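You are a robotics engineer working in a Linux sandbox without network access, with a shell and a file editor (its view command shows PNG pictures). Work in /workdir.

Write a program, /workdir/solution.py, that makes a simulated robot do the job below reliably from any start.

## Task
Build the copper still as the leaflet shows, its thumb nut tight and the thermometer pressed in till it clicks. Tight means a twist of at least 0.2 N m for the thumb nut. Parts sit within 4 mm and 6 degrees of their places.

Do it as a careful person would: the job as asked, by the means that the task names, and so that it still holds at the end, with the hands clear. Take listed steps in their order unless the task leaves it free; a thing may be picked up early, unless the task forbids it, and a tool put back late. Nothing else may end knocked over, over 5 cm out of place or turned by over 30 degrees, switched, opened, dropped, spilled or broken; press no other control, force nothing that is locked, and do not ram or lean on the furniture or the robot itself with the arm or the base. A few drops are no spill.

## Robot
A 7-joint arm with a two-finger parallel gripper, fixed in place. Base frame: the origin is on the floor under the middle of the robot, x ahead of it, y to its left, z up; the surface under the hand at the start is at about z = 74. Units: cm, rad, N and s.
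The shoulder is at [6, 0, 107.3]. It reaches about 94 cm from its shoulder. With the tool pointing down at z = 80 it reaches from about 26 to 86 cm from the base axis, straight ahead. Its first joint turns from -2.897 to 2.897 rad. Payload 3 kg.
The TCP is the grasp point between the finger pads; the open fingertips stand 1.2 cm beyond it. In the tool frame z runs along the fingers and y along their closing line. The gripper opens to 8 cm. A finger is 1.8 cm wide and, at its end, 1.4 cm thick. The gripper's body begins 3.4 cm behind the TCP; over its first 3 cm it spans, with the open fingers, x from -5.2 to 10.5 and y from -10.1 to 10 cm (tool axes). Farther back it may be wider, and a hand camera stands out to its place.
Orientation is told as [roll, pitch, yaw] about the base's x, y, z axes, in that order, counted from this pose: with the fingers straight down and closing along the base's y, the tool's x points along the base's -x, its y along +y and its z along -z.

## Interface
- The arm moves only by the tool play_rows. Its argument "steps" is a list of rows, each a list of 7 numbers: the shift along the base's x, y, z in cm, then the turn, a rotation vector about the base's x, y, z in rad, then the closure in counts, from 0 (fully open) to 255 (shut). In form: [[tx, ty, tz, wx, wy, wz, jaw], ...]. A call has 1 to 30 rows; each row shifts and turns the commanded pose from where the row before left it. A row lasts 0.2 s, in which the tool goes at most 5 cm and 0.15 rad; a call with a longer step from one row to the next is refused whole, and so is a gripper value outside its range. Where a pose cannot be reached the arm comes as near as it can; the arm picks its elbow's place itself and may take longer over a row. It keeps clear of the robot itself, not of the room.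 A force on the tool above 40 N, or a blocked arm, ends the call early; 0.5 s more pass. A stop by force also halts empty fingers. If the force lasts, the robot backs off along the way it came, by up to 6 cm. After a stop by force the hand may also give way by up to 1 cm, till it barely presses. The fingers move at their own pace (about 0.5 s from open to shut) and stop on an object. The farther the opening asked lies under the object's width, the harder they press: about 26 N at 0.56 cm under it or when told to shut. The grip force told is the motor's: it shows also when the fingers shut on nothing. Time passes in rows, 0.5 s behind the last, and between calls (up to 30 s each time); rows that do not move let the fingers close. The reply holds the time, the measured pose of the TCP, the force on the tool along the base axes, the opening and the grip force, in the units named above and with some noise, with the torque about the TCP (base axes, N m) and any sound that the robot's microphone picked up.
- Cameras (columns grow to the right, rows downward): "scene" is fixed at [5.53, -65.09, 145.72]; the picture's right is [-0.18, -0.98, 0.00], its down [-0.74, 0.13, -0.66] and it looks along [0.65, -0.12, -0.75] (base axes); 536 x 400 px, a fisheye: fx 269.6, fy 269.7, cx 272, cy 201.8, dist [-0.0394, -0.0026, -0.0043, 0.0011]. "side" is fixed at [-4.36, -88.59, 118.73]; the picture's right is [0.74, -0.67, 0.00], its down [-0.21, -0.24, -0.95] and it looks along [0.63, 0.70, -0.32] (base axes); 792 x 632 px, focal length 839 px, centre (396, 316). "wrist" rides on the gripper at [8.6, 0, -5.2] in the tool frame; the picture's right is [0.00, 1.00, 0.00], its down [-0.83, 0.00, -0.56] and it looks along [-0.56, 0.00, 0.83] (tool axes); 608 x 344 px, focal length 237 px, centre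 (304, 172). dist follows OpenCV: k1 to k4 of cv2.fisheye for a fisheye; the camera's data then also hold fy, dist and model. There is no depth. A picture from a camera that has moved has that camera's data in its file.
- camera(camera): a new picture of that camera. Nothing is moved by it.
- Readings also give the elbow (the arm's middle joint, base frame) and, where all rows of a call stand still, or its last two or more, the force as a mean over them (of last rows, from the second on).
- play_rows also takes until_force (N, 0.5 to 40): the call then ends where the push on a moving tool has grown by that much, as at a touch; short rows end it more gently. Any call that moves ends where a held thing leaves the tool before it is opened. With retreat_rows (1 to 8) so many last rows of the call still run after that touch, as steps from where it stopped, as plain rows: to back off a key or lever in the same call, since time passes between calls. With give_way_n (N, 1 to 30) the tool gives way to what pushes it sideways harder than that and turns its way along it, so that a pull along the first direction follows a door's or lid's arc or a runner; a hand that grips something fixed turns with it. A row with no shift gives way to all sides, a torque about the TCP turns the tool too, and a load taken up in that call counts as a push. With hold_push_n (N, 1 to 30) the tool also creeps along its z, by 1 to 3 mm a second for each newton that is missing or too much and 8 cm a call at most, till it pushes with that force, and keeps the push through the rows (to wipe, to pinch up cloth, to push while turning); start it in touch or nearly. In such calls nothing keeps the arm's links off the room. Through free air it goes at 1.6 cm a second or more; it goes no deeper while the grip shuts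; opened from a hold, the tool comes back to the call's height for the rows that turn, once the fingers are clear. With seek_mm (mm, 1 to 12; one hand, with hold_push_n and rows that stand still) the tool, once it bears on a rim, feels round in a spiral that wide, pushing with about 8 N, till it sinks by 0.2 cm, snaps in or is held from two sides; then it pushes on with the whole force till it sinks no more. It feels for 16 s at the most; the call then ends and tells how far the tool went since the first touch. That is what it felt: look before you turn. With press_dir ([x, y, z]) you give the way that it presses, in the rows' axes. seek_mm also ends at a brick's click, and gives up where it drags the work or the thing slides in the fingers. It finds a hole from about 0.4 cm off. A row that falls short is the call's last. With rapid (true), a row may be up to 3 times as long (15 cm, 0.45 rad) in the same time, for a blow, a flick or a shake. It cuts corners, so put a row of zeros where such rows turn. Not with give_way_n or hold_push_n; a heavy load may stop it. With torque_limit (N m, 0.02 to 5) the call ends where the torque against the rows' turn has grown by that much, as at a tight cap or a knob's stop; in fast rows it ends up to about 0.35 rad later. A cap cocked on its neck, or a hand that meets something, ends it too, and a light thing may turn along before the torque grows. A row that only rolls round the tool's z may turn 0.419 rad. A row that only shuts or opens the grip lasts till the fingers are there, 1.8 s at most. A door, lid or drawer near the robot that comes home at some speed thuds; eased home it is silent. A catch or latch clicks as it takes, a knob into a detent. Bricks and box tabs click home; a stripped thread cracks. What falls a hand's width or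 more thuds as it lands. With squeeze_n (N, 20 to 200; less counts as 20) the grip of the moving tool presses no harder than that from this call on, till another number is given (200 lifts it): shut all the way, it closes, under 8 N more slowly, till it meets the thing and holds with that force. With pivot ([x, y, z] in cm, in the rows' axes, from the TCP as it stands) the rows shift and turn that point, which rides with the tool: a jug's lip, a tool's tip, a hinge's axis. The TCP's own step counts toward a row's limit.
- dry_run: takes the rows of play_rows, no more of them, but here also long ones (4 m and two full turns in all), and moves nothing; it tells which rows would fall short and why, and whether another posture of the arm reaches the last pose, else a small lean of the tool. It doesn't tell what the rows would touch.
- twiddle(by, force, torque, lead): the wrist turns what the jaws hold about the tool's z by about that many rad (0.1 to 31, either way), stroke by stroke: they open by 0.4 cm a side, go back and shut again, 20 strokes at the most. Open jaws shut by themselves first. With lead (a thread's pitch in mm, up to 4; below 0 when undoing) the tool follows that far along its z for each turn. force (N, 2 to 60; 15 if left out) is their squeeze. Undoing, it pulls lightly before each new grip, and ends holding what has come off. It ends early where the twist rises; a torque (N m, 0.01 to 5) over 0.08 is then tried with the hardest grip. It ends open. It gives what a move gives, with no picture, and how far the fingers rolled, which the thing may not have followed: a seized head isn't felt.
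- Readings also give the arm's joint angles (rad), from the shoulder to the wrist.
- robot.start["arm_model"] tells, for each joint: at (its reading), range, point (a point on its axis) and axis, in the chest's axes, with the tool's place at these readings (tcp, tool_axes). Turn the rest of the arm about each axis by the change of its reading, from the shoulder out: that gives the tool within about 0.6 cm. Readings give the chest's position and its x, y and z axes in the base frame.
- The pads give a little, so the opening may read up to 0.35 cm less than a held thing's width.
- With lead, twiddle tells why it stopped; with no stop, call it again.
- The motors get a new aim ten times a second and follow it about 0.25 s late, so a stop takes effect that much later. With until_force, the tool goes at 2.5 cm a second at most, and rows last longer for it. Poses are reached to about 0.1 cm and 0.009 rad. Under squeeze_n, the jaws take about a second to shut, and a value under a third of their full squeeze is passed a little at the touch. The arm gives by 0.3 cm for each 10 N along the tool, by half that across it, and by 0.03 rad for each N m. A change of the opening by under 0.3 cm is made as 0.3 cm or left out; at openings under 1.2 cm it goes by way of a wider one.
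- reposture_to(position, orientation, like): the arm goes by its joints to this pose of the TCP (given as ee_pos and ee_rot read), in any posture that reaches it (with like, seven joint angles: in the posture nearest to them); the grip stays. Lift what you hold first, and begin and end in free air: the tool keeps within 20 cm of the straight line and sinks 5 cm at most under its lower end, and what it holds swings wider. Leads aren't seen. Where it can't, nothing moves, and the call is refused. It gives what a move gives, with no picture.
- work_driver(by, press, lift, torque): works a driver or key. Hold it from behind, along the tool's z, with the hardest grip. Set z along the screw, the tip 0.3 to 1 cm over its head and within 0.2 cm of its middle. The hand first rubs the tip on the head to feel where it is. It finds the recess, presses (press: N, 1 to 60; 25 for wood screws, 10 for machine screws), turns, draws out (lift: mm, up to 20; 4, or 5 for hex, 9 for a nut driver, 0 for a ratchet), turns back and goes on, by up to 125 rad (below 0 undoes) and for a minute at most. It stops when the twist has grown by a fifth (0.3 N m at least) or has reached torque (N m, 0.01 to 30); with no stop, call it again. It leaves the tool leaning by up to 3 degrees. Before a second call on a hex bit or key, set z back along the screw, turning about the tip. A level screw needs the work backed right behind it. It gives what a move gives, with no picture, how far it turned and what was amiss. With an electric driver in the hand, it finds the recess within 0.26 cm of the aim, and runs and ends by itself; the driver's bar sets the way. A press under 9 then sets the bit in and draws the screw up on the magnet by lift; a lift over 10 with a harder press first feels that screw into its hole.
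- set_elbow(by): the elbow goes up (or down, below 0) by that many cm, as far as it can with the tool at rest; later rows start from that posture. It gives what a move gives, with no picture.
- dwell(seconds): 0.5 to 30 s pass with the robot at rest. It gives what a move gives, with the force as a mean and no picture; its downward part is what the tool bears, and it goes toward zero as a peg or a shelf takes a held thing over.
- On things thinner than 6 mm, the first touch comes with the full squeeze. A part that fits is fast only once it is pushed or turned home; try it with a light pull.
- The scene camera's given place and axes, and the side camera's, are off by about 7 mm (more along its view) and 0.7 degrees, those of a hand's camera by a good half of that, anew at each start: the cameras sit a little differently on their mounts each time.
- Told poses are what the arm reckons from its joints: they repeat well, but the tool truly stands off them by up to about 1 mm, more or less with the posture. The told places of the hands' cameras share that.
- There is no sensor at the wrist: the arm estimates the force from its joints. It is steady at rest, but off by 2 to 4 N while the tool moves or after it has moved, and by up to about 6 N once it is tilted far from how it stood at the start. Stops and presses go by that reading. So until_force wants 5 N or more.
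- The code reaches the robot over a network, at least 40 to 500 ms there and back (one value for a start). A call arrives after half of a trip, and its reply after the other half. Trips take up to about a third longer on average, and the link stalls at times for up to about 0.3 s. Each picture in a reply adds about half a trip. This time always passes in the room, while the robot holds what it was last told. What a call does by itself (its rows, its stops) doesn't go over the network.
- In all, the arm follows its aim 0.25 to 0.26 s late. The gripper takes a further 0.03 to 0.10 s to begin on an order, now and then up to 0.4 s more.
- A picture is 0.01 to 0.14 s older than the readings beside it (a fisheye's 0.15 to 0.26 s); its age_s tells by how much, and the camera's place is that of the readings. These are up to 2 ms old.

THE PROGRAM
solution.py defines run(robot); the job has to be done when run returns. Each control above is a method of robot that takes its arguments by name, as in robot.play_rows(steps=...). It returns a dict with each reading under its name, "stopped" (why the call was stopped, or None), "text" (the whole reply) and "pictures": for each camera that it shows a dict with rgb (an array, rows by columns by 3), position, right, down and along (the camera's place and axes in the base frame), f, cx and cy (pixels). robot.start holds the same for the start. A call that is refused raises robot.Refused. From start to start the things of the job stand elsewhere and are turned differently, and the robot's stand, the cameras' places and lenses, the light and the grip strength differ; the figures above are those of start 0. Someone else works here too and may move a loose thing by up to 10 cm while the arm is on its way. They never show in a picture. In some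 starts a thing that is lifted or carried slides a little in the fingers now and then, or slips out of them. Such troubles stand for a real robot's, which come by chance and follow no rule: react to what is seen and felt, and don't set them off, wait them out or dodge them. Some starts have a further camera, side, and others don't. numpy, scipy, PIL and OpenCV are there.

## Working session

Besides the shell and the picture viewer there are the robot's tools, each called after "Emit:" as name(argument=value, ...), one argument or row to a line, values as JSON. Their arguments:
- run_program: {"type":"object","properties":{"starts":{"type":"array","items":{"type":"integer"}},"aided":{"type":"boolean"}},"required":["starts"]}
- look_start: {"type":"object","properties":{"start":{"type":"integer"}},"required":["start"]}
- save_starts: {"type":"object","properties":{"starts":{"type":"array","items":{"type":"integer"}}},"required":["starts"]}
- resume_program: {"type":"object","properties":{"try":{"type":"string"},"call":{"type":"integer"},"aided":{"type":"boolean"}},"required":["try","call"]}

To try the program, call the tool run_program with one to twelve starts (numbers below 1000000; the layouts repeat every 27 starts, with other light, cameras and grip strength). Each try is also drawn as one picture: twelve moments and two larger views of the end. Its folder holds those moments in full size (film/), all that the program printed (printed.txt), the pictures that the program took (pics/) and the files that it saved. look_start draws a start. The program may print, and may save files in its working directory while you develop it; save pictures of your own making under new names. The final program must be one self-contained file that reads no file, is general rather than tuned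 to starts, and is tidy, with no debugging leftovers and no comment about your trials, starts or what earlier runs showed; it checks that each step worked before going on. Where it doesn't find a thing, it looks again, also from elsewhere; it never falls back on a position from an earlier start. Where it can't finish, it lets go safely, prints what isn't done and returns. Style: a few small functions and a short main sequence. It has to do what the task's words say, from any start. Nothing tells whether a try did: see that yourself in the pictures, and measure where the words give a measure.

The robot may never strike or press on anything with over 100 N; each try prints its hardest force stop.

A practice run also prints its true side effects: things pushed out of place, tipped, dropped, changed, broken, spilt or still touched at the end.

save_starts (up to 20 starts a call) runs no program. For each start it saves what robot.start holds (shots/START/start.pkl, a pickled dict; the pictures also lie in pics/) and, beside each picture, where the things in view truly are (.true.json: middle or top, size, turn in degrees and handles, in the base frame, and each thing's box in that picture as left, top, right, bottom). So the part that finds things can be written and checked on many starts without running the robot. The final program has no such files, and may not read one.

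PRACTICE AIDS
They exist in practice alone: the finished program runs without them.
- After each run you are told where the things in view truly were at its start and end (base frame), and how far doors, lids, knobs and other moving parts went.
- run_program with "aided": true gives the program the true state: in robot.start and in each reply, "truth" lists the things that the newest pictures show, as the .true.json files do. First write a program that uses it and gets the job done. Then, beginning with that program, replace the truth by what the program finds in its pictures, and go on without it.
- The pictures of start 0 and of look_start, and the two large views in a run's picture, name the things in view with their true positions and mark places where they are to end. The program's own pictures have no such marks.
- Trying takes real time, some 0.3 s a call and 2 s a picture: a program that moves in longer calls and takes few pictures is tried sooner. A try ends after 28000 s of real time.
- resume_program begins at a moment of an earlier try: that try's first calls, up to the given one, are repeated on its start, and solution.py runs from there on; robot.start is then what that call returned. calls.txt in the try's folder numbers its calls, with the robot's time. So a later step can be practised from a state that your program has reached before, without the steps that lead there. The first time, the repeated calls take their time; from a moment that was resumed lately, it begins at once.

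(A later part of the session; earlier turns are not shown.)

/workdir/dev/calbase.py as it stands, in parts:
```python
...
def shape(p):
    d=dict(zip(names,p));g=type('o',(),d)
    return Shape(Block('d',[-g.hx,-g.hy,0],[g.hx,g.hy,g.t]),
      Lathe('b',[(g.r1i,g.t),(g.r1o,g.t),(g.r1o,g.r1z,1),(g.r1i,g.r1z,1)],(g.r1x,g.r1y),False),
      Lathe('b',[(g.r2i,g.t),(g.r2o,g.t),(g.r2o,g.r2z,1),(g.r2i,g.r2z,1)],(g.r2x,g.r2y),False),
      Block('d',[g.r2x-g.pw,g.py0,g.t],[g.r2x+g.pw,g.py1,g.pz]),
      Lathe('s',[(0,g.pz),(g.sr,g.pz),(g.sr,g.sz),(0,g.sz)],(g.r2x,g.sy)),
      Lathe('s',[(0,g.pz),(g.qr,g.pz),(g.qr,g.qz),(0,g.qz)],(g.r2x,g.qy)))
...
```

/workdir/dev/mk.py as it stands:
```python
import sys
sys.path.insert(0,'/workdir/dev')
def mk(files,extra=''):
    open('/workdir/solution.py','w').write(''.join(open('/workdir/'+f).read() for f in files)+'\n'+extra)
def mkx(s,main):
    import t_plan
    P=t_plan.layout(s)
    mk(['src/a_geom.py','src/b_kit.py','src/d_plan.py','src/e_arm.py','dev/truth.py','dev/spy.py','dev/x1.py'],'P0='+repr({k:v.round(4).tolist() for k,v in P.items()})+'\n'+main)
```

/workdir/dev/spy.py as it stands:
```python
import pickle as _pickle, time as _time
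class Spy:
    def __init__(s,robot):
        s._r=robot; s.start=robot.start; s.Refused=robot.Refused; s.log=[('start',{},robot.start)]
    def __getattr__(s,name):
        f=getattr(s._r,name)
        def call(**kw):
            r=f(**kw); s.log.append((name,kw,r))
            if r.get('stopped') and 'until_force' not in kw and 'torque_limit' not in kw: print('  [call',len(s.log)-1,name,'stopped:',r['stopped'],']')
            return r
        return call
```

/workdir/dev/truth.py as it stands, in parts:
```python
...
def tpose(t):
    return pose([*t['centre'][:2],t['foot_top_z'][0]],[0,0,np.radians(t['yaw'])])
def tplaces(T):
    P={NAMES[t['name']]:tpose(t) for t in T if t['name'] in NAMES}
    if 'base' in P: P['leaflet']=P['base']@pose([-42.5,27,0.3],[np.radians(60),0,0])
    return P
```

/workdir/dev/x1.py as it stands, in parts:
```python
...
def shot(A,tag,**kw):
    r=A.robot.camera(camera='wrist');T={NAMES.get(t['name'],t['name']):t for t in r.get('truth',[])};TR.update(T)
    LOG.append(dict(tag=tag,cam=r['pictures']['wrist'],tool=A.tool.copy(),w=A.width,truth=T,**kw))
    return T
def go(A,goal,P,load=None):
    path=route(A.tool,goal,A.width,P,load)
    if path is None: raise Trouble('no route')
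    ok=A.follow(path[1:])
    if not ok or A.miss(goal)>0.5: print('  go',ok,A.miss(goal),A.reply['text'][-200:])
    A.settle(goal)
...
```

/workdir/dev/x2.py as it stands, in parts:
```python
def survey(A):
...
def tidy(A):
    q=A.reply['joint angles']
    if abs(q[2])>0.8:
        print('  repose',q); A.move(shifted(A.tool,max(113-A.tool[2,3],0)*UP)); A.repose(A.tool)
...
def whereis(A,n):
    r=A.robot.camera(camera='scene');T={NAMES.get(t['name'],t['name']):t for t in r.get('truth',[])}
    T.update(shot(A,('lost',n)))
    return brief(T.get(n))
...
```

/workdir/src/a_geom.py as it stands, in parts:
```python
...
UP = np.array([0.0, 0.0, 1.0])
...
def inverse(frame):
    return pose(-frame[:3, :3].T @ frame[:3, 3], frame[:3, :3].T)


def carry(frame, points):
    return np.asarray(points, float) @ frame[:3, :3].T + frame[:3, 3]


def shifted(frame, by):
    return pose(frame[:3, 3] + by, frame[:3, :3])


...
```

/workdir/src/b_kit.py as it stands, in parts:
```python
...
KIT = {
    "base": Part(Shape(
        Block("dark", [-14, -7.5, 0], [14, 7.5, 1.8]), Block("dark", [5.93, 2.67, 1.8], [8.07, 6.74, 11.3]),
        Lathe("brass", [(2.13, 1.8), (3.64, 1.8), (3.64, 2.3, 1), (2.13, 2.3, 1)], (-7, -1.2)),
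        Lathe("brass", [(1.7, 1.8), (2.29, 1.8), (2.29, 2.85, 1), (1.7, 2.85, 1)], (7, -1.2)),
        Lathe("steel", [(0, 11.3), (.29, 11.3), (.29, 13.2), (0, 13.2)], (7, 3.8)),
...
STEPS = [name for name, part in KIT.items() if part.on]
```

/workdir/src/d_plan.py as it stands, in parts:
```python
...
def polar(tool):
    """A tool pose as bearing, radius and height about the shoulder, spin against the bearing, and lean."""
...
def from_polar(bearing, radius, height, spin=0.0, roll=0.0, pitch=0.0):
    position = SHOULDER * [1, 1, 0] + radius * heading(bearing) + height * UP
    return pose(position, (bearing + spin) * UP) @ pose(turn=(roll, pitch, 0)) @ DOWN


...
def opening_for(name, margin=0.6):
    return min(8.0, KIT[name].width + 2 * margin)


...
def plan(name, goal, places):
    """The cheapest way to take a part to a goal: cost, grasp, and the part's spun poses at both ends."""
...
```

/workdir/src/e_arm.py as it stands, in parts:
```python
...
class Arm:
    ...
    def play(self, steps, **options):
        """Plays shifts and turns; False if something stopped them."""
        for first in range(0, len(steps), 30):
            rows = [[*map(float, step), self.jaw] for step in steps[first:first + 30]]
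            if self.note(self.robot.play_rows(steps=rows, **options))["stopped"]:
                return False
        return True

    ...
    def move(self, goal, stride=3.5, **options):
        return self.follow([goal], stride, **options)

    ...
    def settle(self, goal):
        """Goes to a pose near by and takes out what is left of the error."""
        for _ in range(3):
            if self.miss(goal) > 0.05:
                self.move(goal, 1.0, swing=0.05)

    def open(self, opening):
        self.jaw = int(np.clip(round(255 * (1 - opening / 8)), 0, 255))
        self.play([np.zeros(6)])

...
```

Emit:
run_program(
  starts=[0,2,4,7,8,9,12,14,16,19,21,24],
  aided=true,
)

```text
start 0: the program ran to its end; ended at 86 s after 53 calls; force stops 0; side effects: none; picture: runs/014_start0/film.png
truly, at the start (base frame, cm): spirit burner middle [69.8, 34.0, 75.7], turned -166.0 degrees; stove ring middle [42.6, 26.8, 76.5], turned 94.0 degrees; boiler pot middle [72.4, 12.3, 77.7], turned -88.0 degrees; seal ring middle [42.2, 8.7, 74.7], turned 59.0 degrees; herb column middle [67.3, 23.7, 77.0], turned 119.0 degrees; lavender basket middle [70.8, -1.4, 77.1], turned -99.0 degrees; onion head middle [79.3, -12.1, 77.9], turned 104.0 degrees; receiver bottle middle [49.2, -44.5, 77.9], turned -117.0 degrees; cooler bracket middle [64.9, -48.5, 76.4], turned -91.0 degrees; cooler jacket middle [50.9, -52.0, 79.9], turned 176.0 degrees; cooling coil middle [82.8, -44.6, 80.6], turned 76.0 degrees; swan neck middle [80.5, -27.8, 76.7], turned -180.0 degrees; thumb nut middle [54.0, -32.6, 74.8], turned 5.0 degrees; thermometer middle [62.6, -40.4, 77.7], turned -91.0 degrees
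truly, at the end (base frame, cm): spirit burner middle [71.0, 34.4, 75.7], turned -163.0 degrees; stove ring middle [42.6, 26.8, 76.5], turned 94.0 degrees; boiler pot middle [72.4, 12.3, 77.7], turned -88.0 degrees; seal ring middle [42.2, 8.7, 74.7], turned 59.0 degrees; herb column middle [67.3, 23.7, 77.0], turned 119.0 degrees; lavender basket middle [70.8, -1.4, 77.1], turned -99.0 degrees; onion head middle [79.3, -12.1, 77.9], turned 104.0 degrees; receiver bottle middle [49.2, -44.5, 77.9], turned -117.0 degrees; cooler bracket middle [64.9, -48.5, 76.4], turned -91.0 degrees; cooler jacket middle [50.9, -52.0, 79.9], turned 176.0 degrees; cooling coil middle [82.8, -44.6, 80.6], turned 76.0 degrees; swan neck middle [80.5, -27.8, 76.7], turned -180.0 degrees; thumb nut middle [54.0, -32.6, 74.8], turned 5.0 degrees; thermometer middle [62.6, -40.4, 77.7], turned -91.0 degrees; still leaflet middle [93.1, 33.2, 87.3], turned -90.0 degrees
  [call 50 play_rows stopped: stopped in row 4: the held thing left the tool; the commanded pose is now the measured one ]
burner CARRY stopped in row 4: the held thing left the tool; the commanded pose is now the measured one None w 3.84 0.0 from [69.86 34.04 76.11] at [69.73 31.36 86.  ] to [55.28 -3.07 79.91]
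    None ([71.0, 34.4, 75.7], [74.0, 77.3], -163.0, 0)

start 2: the program ran to its end; ended at 336 s after 258 calls; force stops 0; side effects: none; picture: runs/014_start2/film.png
truly, at the start (base frame, cm): spirit burner middle [62.7, 31.6, 75.7], turned 172.0 degrees; stove ring middle [59.0, 18.3, 76.5], turned -83.0 degrees; boiler pot middle [73.3, 18.7, 77.7], turned -90.0 degrees; seal ring middle [71.5, 39.9, 74.7], turned 154.0 degrees; herb column middle [46.9, 37.3, 77.0], turned -16.0 degrees; lavender basket middle [72.5, 30.6, 77.1], turned -139.0 degrees; onion head middle [41.1, 25.3, 77.9], turned 21.0 degrees; receiver bottle middle [49.7, -24.0, 77.9], turned 73.0 degrees; cooler bracket middle [71.9, -42.4, 76.4], turned -106.0 degrees; cooler jacket middle [55.9, -32.5, 79.9], turned 0.0 degrees; cooling coil middle [59.9, -43.6, 80.6], turned -179.0 degrees; swan neck middle [75.8, -7.4, 76.7], turned 106.0 degrees; thumb nut middle [62.1, -31.1, 74.8], turned 100.0 degrees; thermometer middle [71.7, -34.0, 77.7], turned -106.0 degrees; dial middle [2.0, -42.0, 89.8], turned to 0.0 degrees (shut 0.0, open 355.0); kitchen timer middle [2.0, -42.0, 86.7], turned -12.0 degrees
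truly, at the end (base frame, cm): spirit burner middle [55.3, 2.1, 77.5], turned 100.0 degrees; stove ring middle [55.3, 2.0, 78.3], turned -86.0 degrees; boiler pot middle [55.4, 2.0, 83.9], turned -102.0 degrees; seal ring middle [55.3, 2.0, 87.6], turned 111.0 degrees; herb column middle [55.3, 2.0, 90.1], turned -41.0 degrees; lavender basket middle [55.3, 2.0, 91.8], turned -162.0 degrees; onion head middle [55.3, 1.9, 95.8], turned -10.0 degrees; receiver bottle middle [55.4, -12.1, 79.7], turned 149.0 degrees; cooler bracket middle [58.1, -12.0, 85.6], turned -89.0 degrees; cooler jacket middle [55.9, -32.5, 79.9], turned 0.0 degrees; cooling coil middle [59.9, -43.6, 80.6], turned -179.0 degrees; swan neck middle [75.8, -7.4, 76.7], turned 106.0 degrees; thumb nut middle [62.1, -31.1, 74.8], turned 100.0 degrees; thermometer middle [71.8, -34.0, 77.7], turned -106.0 degrees; still base middle [56.5, -5.0, 80.6], turned -90.0 degrees; parts board middle [76.0, -36.8, 75.7], turned -106.0 degrees
truly, parts that move: dial turns from 0 (shut) to 355 (open) degrees: 0 at the start, 0 to 0 on the way, 0 at the end
  repose [-0.834, 0.319, 0.902, 2.426, -0.48, 0.572, 0.161]
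seal dz 0.28 stopped in row 8: the force on
column dz 0.37 stopped in row 8: the force on
bracket after [ 0.05  0.   -0.5 ] 5
to bracket ok

start 4: the program ran to its end; ended at 321 s after 257 calls; force stops 1, the hardest at 41 N; side effects: none; picture: runs/014_start4/film.png
truly, at the start (base frame, cm): spirit burner middle [36.0, 20.2, 75.7], turned -30.0 degrees; stove ring middle [63.6, 30.4, 76.5], turned -17.0 degrees; boiler pot middle [73.0, 14.6, 77.7], turned 176.0 degrees; seal ring middle [40.9, 10.8, 74.7], turned 156.0 degrees; herb column middle [77.1, 31.5, 77.0], turned -128.0 degrees; lavender basket middle [67.7, 49.2, 77.1], turned -16.0 degrees; onion head middle [56.0, 43.8, 77.9], turned 62.0 degrees; receiver bottle middle [54.3, -21.8, 77.9], turned -72.0 degrees; cooler bracket middle [71.9, -31.9, 76.4], turned -97.0 degrees; cooler jacket middle [47.1, -22.7, 79.9], turned -70.0 degrees; cooling coil middle [53.8, -37.8, 80.6], turned -11.0 degrees; swan neck middle [77.5, -5.0, 76.7], turned -147.0 degrees; thumb nut middle [62.1, -30.7, 74.8], turned 168.0 degrees; thermometer middle [70.5, -23.6, 77.7], turned -97.0 degrees
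truly, at the end (base frame, cm): spirit burner middle [55.3, 7.0, 77.5], turned -86.0 degrees; stove ring middle [55.3, 7.0, 78.3], turned 9.0 degrees; boiler pot middle [55.2, 7.0, 83.9], turned 173.0 degrees; seal ring middle [55.3, 7.1, 87.6], turned -169.0 degrees; herb column middle [55.3, 7.0, 90.1], turned -143.0 degrees; lavender basket middle [55.3, 7.0, 91.8], turned -46.0 degrees; onion head middle [55.3, 7.0, 95.8], turned 24.0 degrees; receiver bottle middle [55.2, -7.0, 79.7], turned 169.0 degrees; cooler bracket middle [58.0, -7.0, 85.7], turned -89.0 degrees; cooler jacket middle [47.1, -22.7, 79.9], turned -70.0 degrees; cooling coil middle [53.8, -37.8, 80.6], turned -11.0 degrees; swan neck middle [77.5, -5.0, 76.7], turned -147.0 degrees; thumb nut middle [62.1, -30.7, 74.8], turned 168.0 degrees; thermometer middle [70.6, -23.6, 77.7], turned -97.0 degrees; still base middle [56.5, 0.0, 80.6], turned -90.0 degrees; parts board middle [75.2, -25.8, 75.7], turned -97.0 degrees
truly, parts that move: dial turns from 0 (shut) to 355 (open) degrees: 0 at the start, 0 to 0 on the way, 0 at the end
seal dz 0.24 stopped in row 8: the force on
  [call 244 play_rows stopped: stopped in row 1: the force on the tool passed its limit at 41 N (the readings are from after the stop); the commanded pose is now the measured one ]
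to bracket ok

start 7: the program ran to its end; ended at 322 s after 260 calls; force stops 1, the hardest at 40 N; side effects: none; picture: runs/014_start7/film.png
truly, at the start (base frame, cm): spirit burner middle [83.1, 7.7, 75.7], turned -3.0 degrees; stove ring middle [78.6, -9.2, 76.5], turned -5.0 degrees; boiler pot middle [76.0, 22.9, 77.7], turned -114.0 degrees; seal ring middle [48.9, 27.0, 74.7], turned -46.0 degrees; herb column middle [39.6, 0.5, 77.0], turned -10.0 degrees; lavender basket middle [80.4, 40.5, 77.1], turned -115.0 degrees; onion head middle [71.3, 40.3, 77.9], turned -6.0 degrees; receiver bottle middle [46.9, -28.2, 77.9], turned -137.0 degrees; cooler bracket middle [67.3, -43.9, 76.4], turned -92.0 degrees; cooler jacket middle [84.7, -38.6, 79.9], turned -69.0 degrees; cooling coil middle [78.6, -20.7, 80.6], turned 53.0 degrees; swan neck middle [57.6, -37.2, 76.7], turned -85.0 degrees; thumb nut middle [42.8, -20.7, 74.8], turned 154.0 degrees; thermometer middle [65.2, -35.7, 77.7], turned -92.0 degrees; still base middle [61.5, -5.0, 80.6], turned -90.0 degrees; parts board middle [69.9, -37.4, 75.7], turned -92.0 degrees
truly, at the end (base frame, cm): spirit burner middle [60.3, 2.1, 77.5], turned -6.0 degrees; stove ring middle [60.3, 2.0, 78.3], turned -11.0 degrees; boiler pot middle [60.3, 2.0, 83.9], turned -132.0 degrees; seal ring middle [60.2, 2.1, 87.6], turned -60.0 degrees; herb column middle [60.2, 2.0, 90.1], turned -9.0 degrees; lavender basket middle [60.3, 2.0, 91.8], turned -156.0 degrees; onion head middle [60.2, 2.0, 95.8], turned -35.0 degrees; receiver bottle middle [60.3, -11.9, 79.7], turned 124.0 degrees; cooler bracket middle [63.1, -12.0, 85.6], turned -89.0 degrees; cooler jacket middle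 [84.7, -38.6, 79.9], turned -69.0 degrees; cooling coil middle [78.6, -20.7, 80.6], turned 53.0 degrees; swan neck middle [57.6, -37.2, 76.7], turned -85.0 degrees; thumb nut middle [42.8, -20.7, 74.8], turned 154.0 degrees; thermometer middle [65.2, -35.7, 77.7], turned -92.0 degrees; still base middle [61.5, -5.0, 80.6], turned -90.0 degrees; parts board middle [70.0, -37.4, 75.7], turned -92.0 degrees
truly, parts that move: dial turns from 0 (shut) to 355 (open) degrees: 0 at the start, 0 to 0 on the way, 0 at the end
  repose [-0.733, 0.202, 0.822, 2.231, -0.218, 0.789, -0.059]
  [call 196 play_rows stopped: stopped in row 1: the force on the tool passed its limit at 40 N (the readings are from after the stop); the commanded pose is now the measured one ]
bracket after [ 0.05  0.   -0.8 ] 7
to bracket ok

start 8: the program ran to its end; ended at 335 s after 258 calls; force stops 1, the hardest at 40 N; side effects: none; picture: runs/014_start8/film.png
truly, at the start (base frame, cm): spirit burner middle [77.1, 6.9, 75.7], turned -1.0 degrees; stove ring middle [56.2, 27.6, 76.5], turned -95.0 degrees; boiler pot middle [69.2, 30.5, 77.7], turned -98.0 degrees; seal ring middle [58.2, 39.4, 74.7], turned 87.0 degrees; herb column middle [42.1, 39.2, 77.0], turned -11.0 degrees; lavender basket middle [66.0, 0.9, 77.1], turned 125.0 degrees; onion head middle [64.4, 52.4, 77.9], turned 174.0 degrees; receiver bottle middle [33.0, 3.7, 77.9], turned 173.0 degrees; cooler bracket middle [56.4, -29.3, 76.4], turned -88.0 degrees; cooler jacket middle [75.3, -19.5, 79.9], turned 72.0 degrees; cooling coil middle [66.5, -39.7, 80.6], turned 12.0 degrees; swan neck middle [46.2, -34.8, 76.7], turned 98.0 degrees; thumb nut middle [40.2, -32.4, 74.8], turned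 -116.0 degrees; thermometer middle [53.8, -21.3, 77.7], turned -88.0 degrees; still base middle [51.5, 5.0, 80.6], turned -90.0 degrees; parts board middle [58.7, -22.8, 75.7], turned -88.0 degrees
truly, at the end (base frame, cm): spirit burner middle [50.3, 12.0, 77.5], turned 68.0 degrees; stove ring middle [50.2, 12.0, 78.3], turned -93.0 degrees; boiler pot middle [50.2, 12.0, 83.9], turned -108.0 degrees; seal ring middle [50.2, 12.0, 87.6], turned 41.0 degrees; herb column middle [50.3, 12.0, 90.1], turned -44.0 degrees; lavender basket middle [50.3, 12.0, 91.8], turned 79.0 degrees; onion head middle [50.4, 12.0, 95.8], turned 147.0 degrees; receiver bottle middle [50.3, -2.1, 79.7], turned 11.0 degrees; cooler bracket middle [53.1, -2.0, 85.6], turned -90.0 degrees; cooler jacket middle [75.3, -19.5, 79.9], turned 72.0 degrees; cooling coil middle [66.5, -39.7, 80.6], turned 12.0 degrees; swan neck middle [46.2, -34.8, 76.7], turned 98.0 degrees; thumb nut middle [40.2, -32.4, 74.8], turned -116.0 degrees; thermometer middle [53.7, -20.3, 77.7], turned -89.0 degrees; still base middle [51.5, 5.0, 80.6], turned -90.0 degrees; parts board middle [58.5, -21.9, 75.7], turned -89.0 degrees
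truly, parts that move: dial turns from 0 (shut) to 355 (open) degrees: 0 at the start, 0 to 0 on the way, 0 at the end
  at seal moved seal [58.2 39.4 74. ] ([55.1, 44.7, 74.7], [74.0, 75.4], 84.0, 0)
  [call 238 play_rows stopped: stopped in row 5: the force on the tool passed its limit at 40 N (the readings are from after the stop); the commanded pose is now the measured one ]
bracket SLID [ 0.   -0.27  0.11] 0 4.75 4.75 lean 8.0
bracket after [ 0.05  0.   -0.5 ] 5
to bracket ok

start 9: the program ran to its end; ended at 74 s after 51 calls; force stops 0; side effects: none; picture: runs/014_start9/film.png
truly, at the start (base frame, cm): spirit burner middle [38.2, 21.0, 75.7], turned 102.0 degrees; stove ring middle [56.4, 33.4, 76.5], turned -98.0 degrees; boiler pot middle [68.8, 29.3, 77.7], turned -95.0 degrees; seal ring middle [69.9, 50.9, 74.7], turned -22.0 degrees; herb column middle [45.7, 52.4, 77.0], turned 134.0 degrees; lavender basket middle [54.7, 44.6, 77.1], turned -2.0 degrees; onion head middle [30.7, 40.4, 77.9], turned -15.0 degrees; receiver bottle middle [31.4, 3.4, 77.9], turned -177.0 degrees; cooler bracket middle [61.2, -35.2, 76.4], turned -103.0 degrees; cooler jacket middle [67.4, 5.8, 79.9], turned 12.0 degrees; cooling coil middle [35.5, -36.7, 80.6], turned -167.0 degrees; swan neck middle [43.9, -25.4, 76.7], turned 166.0 degrees; thumb nut middle [76.2, -8.4, 74.8], turned -10.0 degrees; thermometer middle [60.7, -26.8, 77.7], turned -103.0 degrees; still base middle [51.5, 5.0, 80.6], turned -90.0 degrees
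truly, at the end (base frame, cm): spirit burner middle [46.3, 16.1, 77.5], turned 79.0 degrees; stove ring middle [56.4, 33.4, 76.5], turned -98.0 degrees; boiler pot middle [68.8, 29.3, 77.7], turned -95.0 degrees; seal ring middle [69.9, 50.9, 74.7], turned -22.0 degrees; herb column middle [45.7, 52.4, 77.0], turned 134.0 degrees; lavender basket middle [54.7, 44.6, 77.1], turned -2.0 degrees; onion head middle [30.7, 40.4, 77.9], turned -15.0 degrees; receiver bottle middle [31.4, 3.4, 77.9], turned -177.0 degrees; cooler bracket middle [61.2, -35.2, 76.4], turned -103.0 degrees; cooler jacket middle [67.4, 5.8, 79.9], turned 12.0 degrees; cooling coil middle [35.5, -36.7, 80.6], turned -167.0 degrees; swan neck middle [43.9, -25.4, 76.7], turned 166.0 degrees; thumb nut middle [76.2, -8.4, 74.8], turned -10.0 degrees; thermometer middle [60.7, -26.8, 77.7], turned -103.0 degrees; still base middle [51.5, 5.0, 80.6], turned -90.0 degrees; parts board middle [65.0, -29.4, 75.7], turned -103.0 degrees
truly, parts that move: dial turns from 0 (shut) to 355 (open) degrees: 0 at the start, 0 to 0 on the way, 0 at the end
  [call 48 play_rows stopped: stopped in row 7: the held thing left the tool; the commanded pose is now the measured one ]
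burner CARRY stopped in row 7: the held thing left the tool; the commanded pose is now the measured one None w 3.85 0.0 from [38.14 21.02 76.  ] at [50.01 12.38 82.74] to [50.26 12.05 79.8 ]
    None ([46.3, 16.1, 77.5], [75.8, 79.1], 79.0, 0)

start 12: the program ran to its end; ended at 343 s after 249 calls; force stops 0; side effects: st arm is still touched; picture: runs/014_start12/film.png
truly, at the start (base frame, cm): spirit burner middle [77.9, 2.9, 75.7], turned 121.0 degrees; stove ring middle [75.7, 16.5, 76.5], turned 81.0 degrees; boiler pot middle [90.2, 0.1, 77.7], turned -101.0 degrees; seal ring middle [60.5, 28.5, 74.7], turned -142.0 degrees; herb column middle [63.7, 38.7, 77.0], turned 20.0 degrees; lavender basket middle [58.8, 13.6, 77.1], turned -103.0 degrees; onion head middle [77.7, 36.8, 77.9], turned -173.0 degrees; receiver bottle middle [53.9, -24.4, 77.9], turned -26.0 degrees; cooler bracket middle [69.2, -43.3, 76.4], turned -93.0 degrees; cooler jacket middle [58.1, -48.6, 79.9], turned 21.0 degrees; cooling coil middle [85.5, -18.7, 80.6], turned -174.0 degrees; swan neck middle [86.0, -35.3, 76.7], turned -69.0 degrees; thumb nut middle [56.3, -35.2, 74.8], turned 58.0 degrees; thermometer middle [67.3, -35.1, 77.7], turned -93.0 degrees
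truly, at the end (base frame, cm): spirit burner middle [60.3, 1.9, 77.5], turned 136.0 degrees; stove ring middle [60.3, 2.0, 78.3], turned 101.0 degrees; boiler pot middle [60.4, 2.1, 83.9], turned -99.0 degrees; seal ring middle [60.4, 2.1, 87.6], turned 167.0 degrees; herb column middle [60.3, 2.0, 90.1], turned -14.0 degrees; lavender basket middle [60.3, 2.0, 91.8], turned -151.0 degrees; onion head middle [60.2, 2.0, 95.8], turned 162.0 degrees; receiver bottle middle [60.3, -12.0, 79.7], turned -131.0 degrees; cooler bracket middle [63.0, -12.1, 87.6], turned -91.0 degrees; cooler jacket middle [58.1, -48.6, 79.9], turned 21.0 degrees; cooling coil middle [85.5, -18.7, 80.6], turned -174.0 degrees; swan neck middle [86.0, -35.3, 76.7], turned -69.0 degrees; thumb nut middle [56.3, -35.2, 74.8], turned 58.0 degrees; thermometer middle [67.3, -34.8, 77.7], turned -93.0 degrees; still base middle [61.5, -5.0, 80.6], turned -90.0 degrees; parts board middle [72.0, -36.7, 75.7], turned -93.0 degrees
truly, parts that move: dial turns from 0 (shut) to 355 (open) degrees: 0 at the start, 0 to 0 on the way, 0 at the end
column dz 0.40 stopped in row 8: the force on
  at basket moved basket [58.8 13.6 74. ] ([60.2, 19.6, 77.1], [74.0, 80.2], -104.0, 0)
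bracket dz 1.87 stopped in row 5: the force on

start 14: the program ran to its end; ended at 83 s after 57 calls; force stops 0; side effects: none; picture: runs/014_start14/film.png
truly, at the start (base frame, cm): spirit burner middle [39.7, 41.8, 75.7], turned -11.0 degrees; stove ring middle [64.2, 28.8, 76.5], turned -94.0 degrees; boiler pot middle [74.4, 16.7, 77.7], turned -171.0 degrees; seal ring middle [40.9, 30.9, 74.7], turned -160.0 degrees; herb column middle [57.3, 52.1, 77.0], turned 78.0 degrees; lavender basket middle [55.1, 29.8, 77.1], turned -165.0 degrees; onion head middle [67.0, 42.4, 77.9], turned 66.0 degrees; receiver bottle middle [53.0, -26.5, 77.9], turned 38.0 degrees; cooler bracket middle [65.2, -35.9, 76.4], turned -91.0 degrees; cooler jacket middle [45.4, -19.5, 79.9], turned 178.0 degrees; cooling coil middle [54.0, -16.0, 80.6], turned 123.0 degrees; swan neck middle [73.6, -3.4, 76.7], turned 108.0 degrees; thumb nut middle [85.1, -11.0, 74.8], turned 125.0 degrees; thermometer middle [62.9, -27.8, 77.7], turned -91.0 degrees; still base middle [56.5, 5.0, 80.6], turned -90.0 degrees; parts board middle [67.7, -29.4, 75.7], turned -91.0 degrees
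truly, at the end (base frame, cm): spirit burner middle [40.0, 41.8, 75.7], turned -12.0 degrees; stove ring middle [64.2, 28.8, 76.5], turned -94.0 degrees; boiler pot middle [74.4, 16.7, 77.7], turned -171.0 degrees; seal ring middle [40.9, 30.9, 74.7], turned -160.0 degrees; herb column middle [57.3, 52.1, 77.0], turned 78.0 degrees; lavender basket middle [55.1, 29.8, 77.1], turned -165.0 degrees; onion head middle [67.0, 42.4, 77.9], turned 66.0 degrees; receiver bottle middle [53.0, -26.5, 77.9], turned 38.0 degrees; cooler bracket middle [65.2, -35.9, 76.4], turned -91.0 degrees; cooler jacket middle [45.4, -19.5, 79.9], turned 178.0 degrees; cooling coil middle [54.0, -16.0, 80.6], turned 123.0 degrees; swan neck middle [73.6, -3.4, 76.7], turned 108.0 degrees; thumb nut middle [85.1, -11.0, 74.8], turned 125.0 degrees; thermometer middle [62.9, -27.8, 77.7], turned -91.0 degrees; still base middle [56.5, 5.0, 80.6], turned -90.0 degrees
truly, parts that move: dial turns from 0 (shut) to 355 (open) degrees: 0 at the start, 0 to 0 on the way, 0 at the end
  [call 54 play_rows stopped: stopped in row 1: the held thing left the tool; the commanded pose is now the measured one ]
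burner CARRY stopped in row 1: the held thing left the tool; the commanded pose is now the measured one None w 3.85 0.0 from [39.71 41.75 76.02] at [39.73 41.75 80.77] to [55.26 11.97 79.82]
    None ([40.0, 41.8, 75.7], [74.0, 77.3], -12.0, 0)

start 16: the program ran to its end; ended at 318 s after 260 calls; force stops 1, the hardest at 42 N; side effects: none; picture: runs/014_start16/film.png
truly, at the start (base frame, cm): spirit burner middle [38.7, 6.4, 75.7], turned -79.0 degrees; stove ring middle [61.0, 31.9, 76.5], turned 98.0 degrees; boiler pot middle [74.8, 25.0, 77.7], turned -90.0 degrees; seal ring middle [43.4, 38.6, 74.7], turned 30.0 degrees; herb column middle [71.2, 1.3, 77.0], turned 151.0 degrees; lavender basket middle [58.6, 19.8, 77.1], turned 138.0 degrees; onion head middle [47.3, 28.6, 77.9], turned -178.0 degrees; receiver bottle middle [79.0, -21.8, 77.9], turned -134.0 degrees; cooler bracket middle [60.6, -36.3, 76.4], turned -90.0 degrees; cooler jacket middle [83.3, -2.4, 79.9], turned 51.0 degrees; cooling coil middle [34.7, -7.2, 80.6], turned 65.0 degrees; swan neck middle [54.1, -45.0, 76.7], turned -25.0 degrees; thumb nut middle [46.7, -32.5, 74.8], turned -142.0 degrees; thermometer middle [58.2, -28.2, 77.7], turned -90.0 degrees; dial middle [2.0, -37.0, 89.8], turned to 0.0 degrees (shut 0.0, open 355.0); kitchen timer middle [2.0, -37.0, 86.7], turned -12.0 degrees
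truly, at the end (base frame, cm): spirit burner middle [55.2, 7.0, 77.5], turned -52.0 degrees; stove ring middle [55.3, 6.9, 78.3], turned 47.0 degrees; boiler pot middle [55.3, 7.0, 83.9], turned -101.0 degrees; seal ring middle [55.3, 7.0, 87.6], turned -23.0 degrees; herb column middle [55.3, 7.0, 90.1], turned 142.0 degrees; lavender basket middle [55.2, 7.0, 91.8], turned 141.0 degrees; onion head middle [55.3, 7.1, 95.8], turned 155.0 degrees; receiver bottle middle [55.2, -7.0, 79.7], turned -65.0 degrees; cooler bracket middle [58.1, -7.1, 85.5], turned -89.0 degrees; cooler jacket middle [83.3, -2.4, 79.9], turned 51.0 degrees; cooling coil middle [34.7, -7.2, 80.6], turned 65.0 degrees; swan neck middle [54.1, -45.0, 76.7], turned -25.0 degrees; thumb nut middle [46.7, -32.5, 74.8], turned -142.0 degrees; thermometer middle [58.2, -27.8, 77.7], turned -89.0 degrees; still base middle [56.5, 0.0, 80.6], turned -90.0 degrees; parts board middle [63.0, -29.3, 75.7], turned -89.0 degrees
truly, parts that move: dial turns from 0 (shut) to 355 (open) degrees: 0 at the start, 0 to 0 on the way, 0 at the end
  repose [-0.752, 0.435, 0.833, 2.37, -0.637, 0.564, -0.332]
seal SLID [-0.02  0.24  0.01] 1 1.12 1.12 lean 0.0
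seal dz 0.29 stopped in row 9: the force on
  [call 244 play_rows stopped: stopped in row 1: the force on the tool passed its limit at 42 N (the readings are from after the stop); the commanded pose is now the measured one ]
bracket SLID [ 0.01 -0.32 -0.01] 0 4.74 4.74 lean 16.0
bracket after [ 0.05 -0.1  -1.  ] 9
to bracket ok

start 19: the program ran to its end; ended at 67 s after 51 calls; force stops 0; side effects: none; picture: runs/014_start19/film.png
truly, at the start (base frame, cm): spirit burner middle [59.0, 34.9, 75.7], turned 36.0 degrees; stove ring middle [57.9, 13.1, 76.5], turned 158.0 degrees; boiler pot middle [72.4, -1.9, 77.7], turned 46.0 degrees; seal ring middle [40.2, 16.8, 74.7], turned -103.0 degrees; herb column middle [34.3, 30.0, 77.0], turned -84.0 degrees; lavender basket middle [65.2, 24.2, 77.1], turned 1.0 degrees; onion head middle [70.3, 35.0, 77.9], turned -15.0 degrees; receiver bottle middle [79.4, -14.3, 77.9], turned 7.0 degrees; cooler bracket middle [59.1, -44.3, 76.4], turned -97.0 degrees; cooler jacket middle [76.2, -34.2, 79.9], turned -99.0 degrees; cooling coil middle [69.9, -19.0, 80.6], turned 171.0 degrees; swan neck middle [45.9, -48.6, 76.7], turned -105.0 degrees; thumb nut middle [59.3, -54.0, 74.8], turned 156.0 degrees; thermometer middle [57.7, -36.0, 77.7], turned -97.0 degrees; still base middle [51.5, -10.0, 80.6], turned -90.0 degrees; parts board middle [62.3, -38.2, 75.7], turned -97.0 degrees
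truly, at the end (base frame, cm): spirit burner middle [58.0, 34.0, 75.7], turned 31.0 degrees; stove ring middle [57.9, 13.1, 76.5], turned 158.0 degrees; boiler pot middle [72.4, -1.9, 77.7], turned 46.0 degrees; seal ring middle [40.2, 16.8, 74.7], turned -103.0 degrees; herb column middle [34.3, 30.0, 77.0], turned -84.0 degrees; lavender basket middle [63.5, 30.3, 77.1], turned 1.0 degrees; onion head middle [70.3, 35.0, 77.9], turned -15.0 degrees; receiver bottle middle [79.4, -14.3, 77.9], turned 7.0 degrees; cooler bracket middle [59.1, -44.3, 76.4], turned -97.0 degrees; cooler jacket middle [76.2, -34.2, 79.9], turned -99.0 degrees; cooling coil middle [69.9, -19.0, 80.6], turned 171.0 degrees; swan neck middle [45.9, -48.6, 76.7], turned -105.0 degrees; thumb nut middle [59.3, -54.0, 74.8], turned 156.0 degrees; thermometer middle [57.7, -36.0, 77.7], turned -97.0 degrees; still leaflet middle [87.4, 32.0, 87.3], turned -90.0 degrees; still base middle [51.5, -10.0, 80.6], turned -90.0 degrees
  at burner moved basket [65.2 24.2 74. ] ([63.5, 30.3, 77.1], [74.0, 80.2], 1.0, 0)
  [call 48 play_rows stopped: stopped in row 4: the held thing left the tool; the commanded pose is now the measured one ]
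burner CARRY stopped in row 4: the held thing left the tool; the commanded pose is now the measured one None w 3.83 0.0 from [59.   34.88 76.08] at [59.43 30.49 85.86] to [50.3  -3.02 79.88]
    None ([58.0, 34.0, 75.7], [74.0, 77.3], 31.0, 0)

start 21: the program ran to its end; ended at 359 s after 250 calls; force stops 1, the hardest at 43 N; side effects: none; picture: runs/014_start21/film.png
truly, at the start (base frame, cm): spirit burner middle [30.5, -22.0, 75.7], turned 157.0 degrees; stove ring middle [55.6, -23.5, 76.5], turned 120.0 degrees; boiler pot middle [59.5, -50.9, 77.7], turned 118.0 degrees; seal ring middle [67.0, -6.5, 74.7], turned -63.0 degrees; herb column middle [69.7, -25.4, 77.0], turned 4.0 degrees; lavender basket middle [73.6, -34.5, 77.1], turned 149.0 degrees; onion head middle [77.2, -9.5, 77.9], turned -131.0 degrees; receiver bottle middle [52.9, -64.4, 77.9], turned -66.0 degrees; cooler bracket middle [18.2, -71.5, 76.4], turned -137.0 degrees; cooler jacket middle [32.8, -75.0, 79.9], turned -146.0 degrees; cooling coil middle [25.1, -34.4, 80.6], turned -111.0 degrees; swan neck middle [12.0, -52.4, 76.7], turned -116.0 degrees; thumb nut middle [46.0, -51.6, 74.8], turned -144.0 degrees; thermometer middle [22.5, -64.2, 77.7], turned -137.0 degrees; still base middle [40.0, -40.0, 80.6], turned -135.0 degrees
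truly, at the end (base frame, cm): spirit burner middle [44.1, -34.3, 77.5], turned 172.0 degrees; stove ring middle [44.2, -34.1, 78.3], turned 118.0 degrees; boiler pot middle [44.2, -34.2, 83.9], turned 120.0 degrees; seal ring middle [44.2, -34.2, 87.6], turned -70.0 degrees; herb column middle [44.2, -34.2, 90.1], turned -17.0 degrees; lavender basket middle [44.2, -34.1, 91.8], turned 134.0 degrees; onion head middle [44.1, -34.1, 95.8], turned -166.0 degrees; receiver bottle middle [34.2, -44.2, 79.7], turned -9.0 degrees; cooler bracket middle [36.1, -46.0, 85.6], turned -136.0 degrees; cooler jacket middle [32.8, -75.0, 79.9], turned -146.0 degrees; cooling coil middle [25.1, -34.4, 80.6], turned -111.0 degrees; swan neck middle [12.0, -52.4, 76.7], turned -116.0 degrees; thumb nut middle [46.0, -51.6, 74.8], turned -144.0 degrees; thermometer middle [22.6, -64.2, 77.7], turned -137.0 degrees; still base middle [40.0, -40.0, 80.6], turned -135.0 degrees; parts board middle [24.7, -68.8, 75.7], turned -137.0 degrees
truly, parts that move: dial turns from 0 (shut) to 355 (open) degrees: 0 at the start, 0 to 0 on the way, 0 at the end
seal dz 0.22 stopped in row 9: the force on
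  [call 237 play_rows stopped: stopped in row 1: the force on the tool passed its limit at 43 N (the readings are from after the stop); the commanded pose is now the measured one ]
bracket after [-0.05  0.05 -1.  ] 9
to bracket ok

start 24: the program ran to its end; ended at 323 s after 254 calls; force stops 1, the hardest at 49 N; side effects: none; picture: runs/014_start24/film.png
truly, at the start (base frame, cm): spirit burner middle [88.1, 18.9, 75.7], turned 60.0 degrees; stove ring middle [81.5, 7.6, 76.5], turned 85.0 degrees; boiler pot middle [77.8, 31.4, 77.7], turned -119.0 degrees; seal ring middle [41.6, 32.3, 74.7], turned -26.0 degrees; herb column middle [44.6, 14.6, 77.0], turned -32.0 degrees; lavender basket middle [50.3, 45.2, 77.1], turned -173.0 degrees; onion head middle [63.4, 35.3, 77.9], turned 96.0 degrees; receiver bottle middle [44.1, -10.0, 77.9], turned 82.0 degrees; cooler bracket middle [74.7, -33.8, 76.4], turned -94.0 degrees; cooler jacket middle [76.3, -5.0, 79.9], turned -51.0 degrees; cooling coil middle [60.0, -15.0, 80.6], turned 27.0 degrees; swan neck middle [54.6, -35.1, 76.7], turned -26.0 degrees; thumb nut middle [58.9, -27.3, 74.8], turned -177.0 degrees; thermometer middle [72.9, -25.5, 77.7], turned -94.0 degrees; dial middle [7.0, -32.0, 89.8], turned to 0.0 degrees (shut 0.0, open 355.0); kitchen timer middle [7.0, -32.0, 86.7], turned -12.0 degrees
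truly, at the end (base frame, cm): spirit burner middle [60.2, 12.1, 77.5], turned 75.0 degrees; stove ring middle [60.3, 12.0, 78.3], turned 77.0 degrees; boiler pot middle [60.3, 11.9, 83.9], turned -130.0 degrees; seal ring middle [60.3, 12.0, 87.6], turned -41.0 degrees; herb column middle [60.3, 12.0, 90.1], turned -25.0 degrees; lavender basket middle [60.4, 12.0, 91.8], turned 153.0 degrees; onion head middle [60.4, 12.0, 95.8], turned 76.0 degrees; receiver bottle middle [60.2, -2.0, 79.7], turned 140.0 degrees; cooler bracket middle [63.1, -2.0, 85.5], turned -90.0 degrees; cooler jacket middle [76.3, -5.0, 79.9], turned -51.0 degrees; cooling coil middle [60.0, -15.0, 80.6], turned 27.0 degrees; swan neck middle [54.6, -35.1, 76.7], turned -26.0 degrees; thumb nut middle [58.9, -27.3, 74.8], turned -177.0 degrees; thermometer middle [73.0, -25.6, 77.7], turned -94.0 degrees; still base middle [61.5, 5.0, 80.6], turned -90.0 degrees; parts board middle [77.6, -27.5, 75.7], turned -94.0 degrees
truly, parts that move: dial turns from 0 (shut) to 355 (open) degrees: 0 at the start, 0 to 0 on the way, 0 at the end
  repose [-0.641, 0.274, 0.915, 2.19, -0.307, 0.808, -0.01]
column dz 0.36 stopped in row 8: the force on
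  [call 241 play_rows stopped: stopped in row 1: the force on the tool passed its limit at 49 N (the readings are from after the stop); the commanded pose is now the measured one ]
bracket dz 0.51 stopped in row 4: the force on
bracket after [ 0.05  0.   -1.3 ] 11
to bracket ok
```

```bash
cd /workdir; cat > dev/x3.py <<'EOF'
def main(A,P):
    survey(A)
    P.clear();P.update(tplaces(TR.values()))
    for n in ['burner']*4+['column','basket','head','pot','burner','bottle','coil','column','basket','head','pot']:
        tidy(A)
        for k in range(3):
            c,G,a,b=plan(n,P[n],P)
            if G is None: break
            A.open(opening_for(n))
            go(A,shifted(a@G,(max(KIT[n].shape.bounds[1,2]+3-G[2,3],0)+1.2)*UP),P)
            T=shot(A,('above',n))
            moved=[m for m in T if m in P and m in STEPS and np.linalg.norm(tpose(T[m])[:3,3]-P[m][:3,3])>0.3]
            for m in moved: P[m]=tpose(T[m])
            if n not in moved: break
        if G is None or T[n]['tilt']>5: continue
        ok=A.move(a@G,1.0);A.settle(a@G)
        A.open(0); A.play([np.zeros(6)])
        L=inverse(A.tool)@a; w=A.width; t0=A.reply['clock'];home=A.tool.copy();out=[]
        r=polar(home);far=from_polar(r[0]-0.3,min(r[1],60),100,*r[3:])
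        for leg,goal in enumerate([shifted(home,1*UP),shifted(home,2.5*UP),shifted(home,5*UP),shifted(home,9*UP),shifted(home,15*UP),far,shifted(home,15*UP),shifted(home,2*UP)]):
            ok=A.move(goal,2.5)
            if not ok or A.width<w-0.3:
                t=A.reply['clock']-t0;A.play([np.zeros(6)]*8);print(n,'DROP leg',leg,'t %.1f'%t,'h %.1f'%(A.tool[2,3]-home[2,3]),whereis(A,n),a[:2,3]);ok=False;P[n]=tpose(TR[n]);break
            if leg in(1,4,7):
                T=shot(A,('held',n),load=L);e=(np.array(T[n]['centre'])-carry(A.tool@L,KIT[n].shape.middle))@A.tool[:3,:3]
                if np.abs(e).max()>0.2 or T[n]['tilt']>2: out.append((leg,e.round(1).tolist(),T[n]['tilt']))
        if ok:
            print(n,'ok',out)
            A.move(shifted(home,-0.2*UP),0.2,until_force=6);A.open(opening_for(n));A.move(shifted(A.tool,6*UP))
EOF
python - <<'EOF'
import sys; sys.path.insert(0,'dev')
from mk import *
mk(['src/a_geom.py','src/b_kit.py','src/d_plan.py','src/e_arm.py','dev/truth.py','dev/spy.py','dev/x1.py','dev/x2.py','dev/x3.py'],'P0={}\n')
s=open('solution.py').read().replace("if r.get('stopped') and","if r.get('stopped') and 'held' not in r['stopped'] and")
open('solution.py','w').write(s)
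EOF
```

```text
(no output)
```

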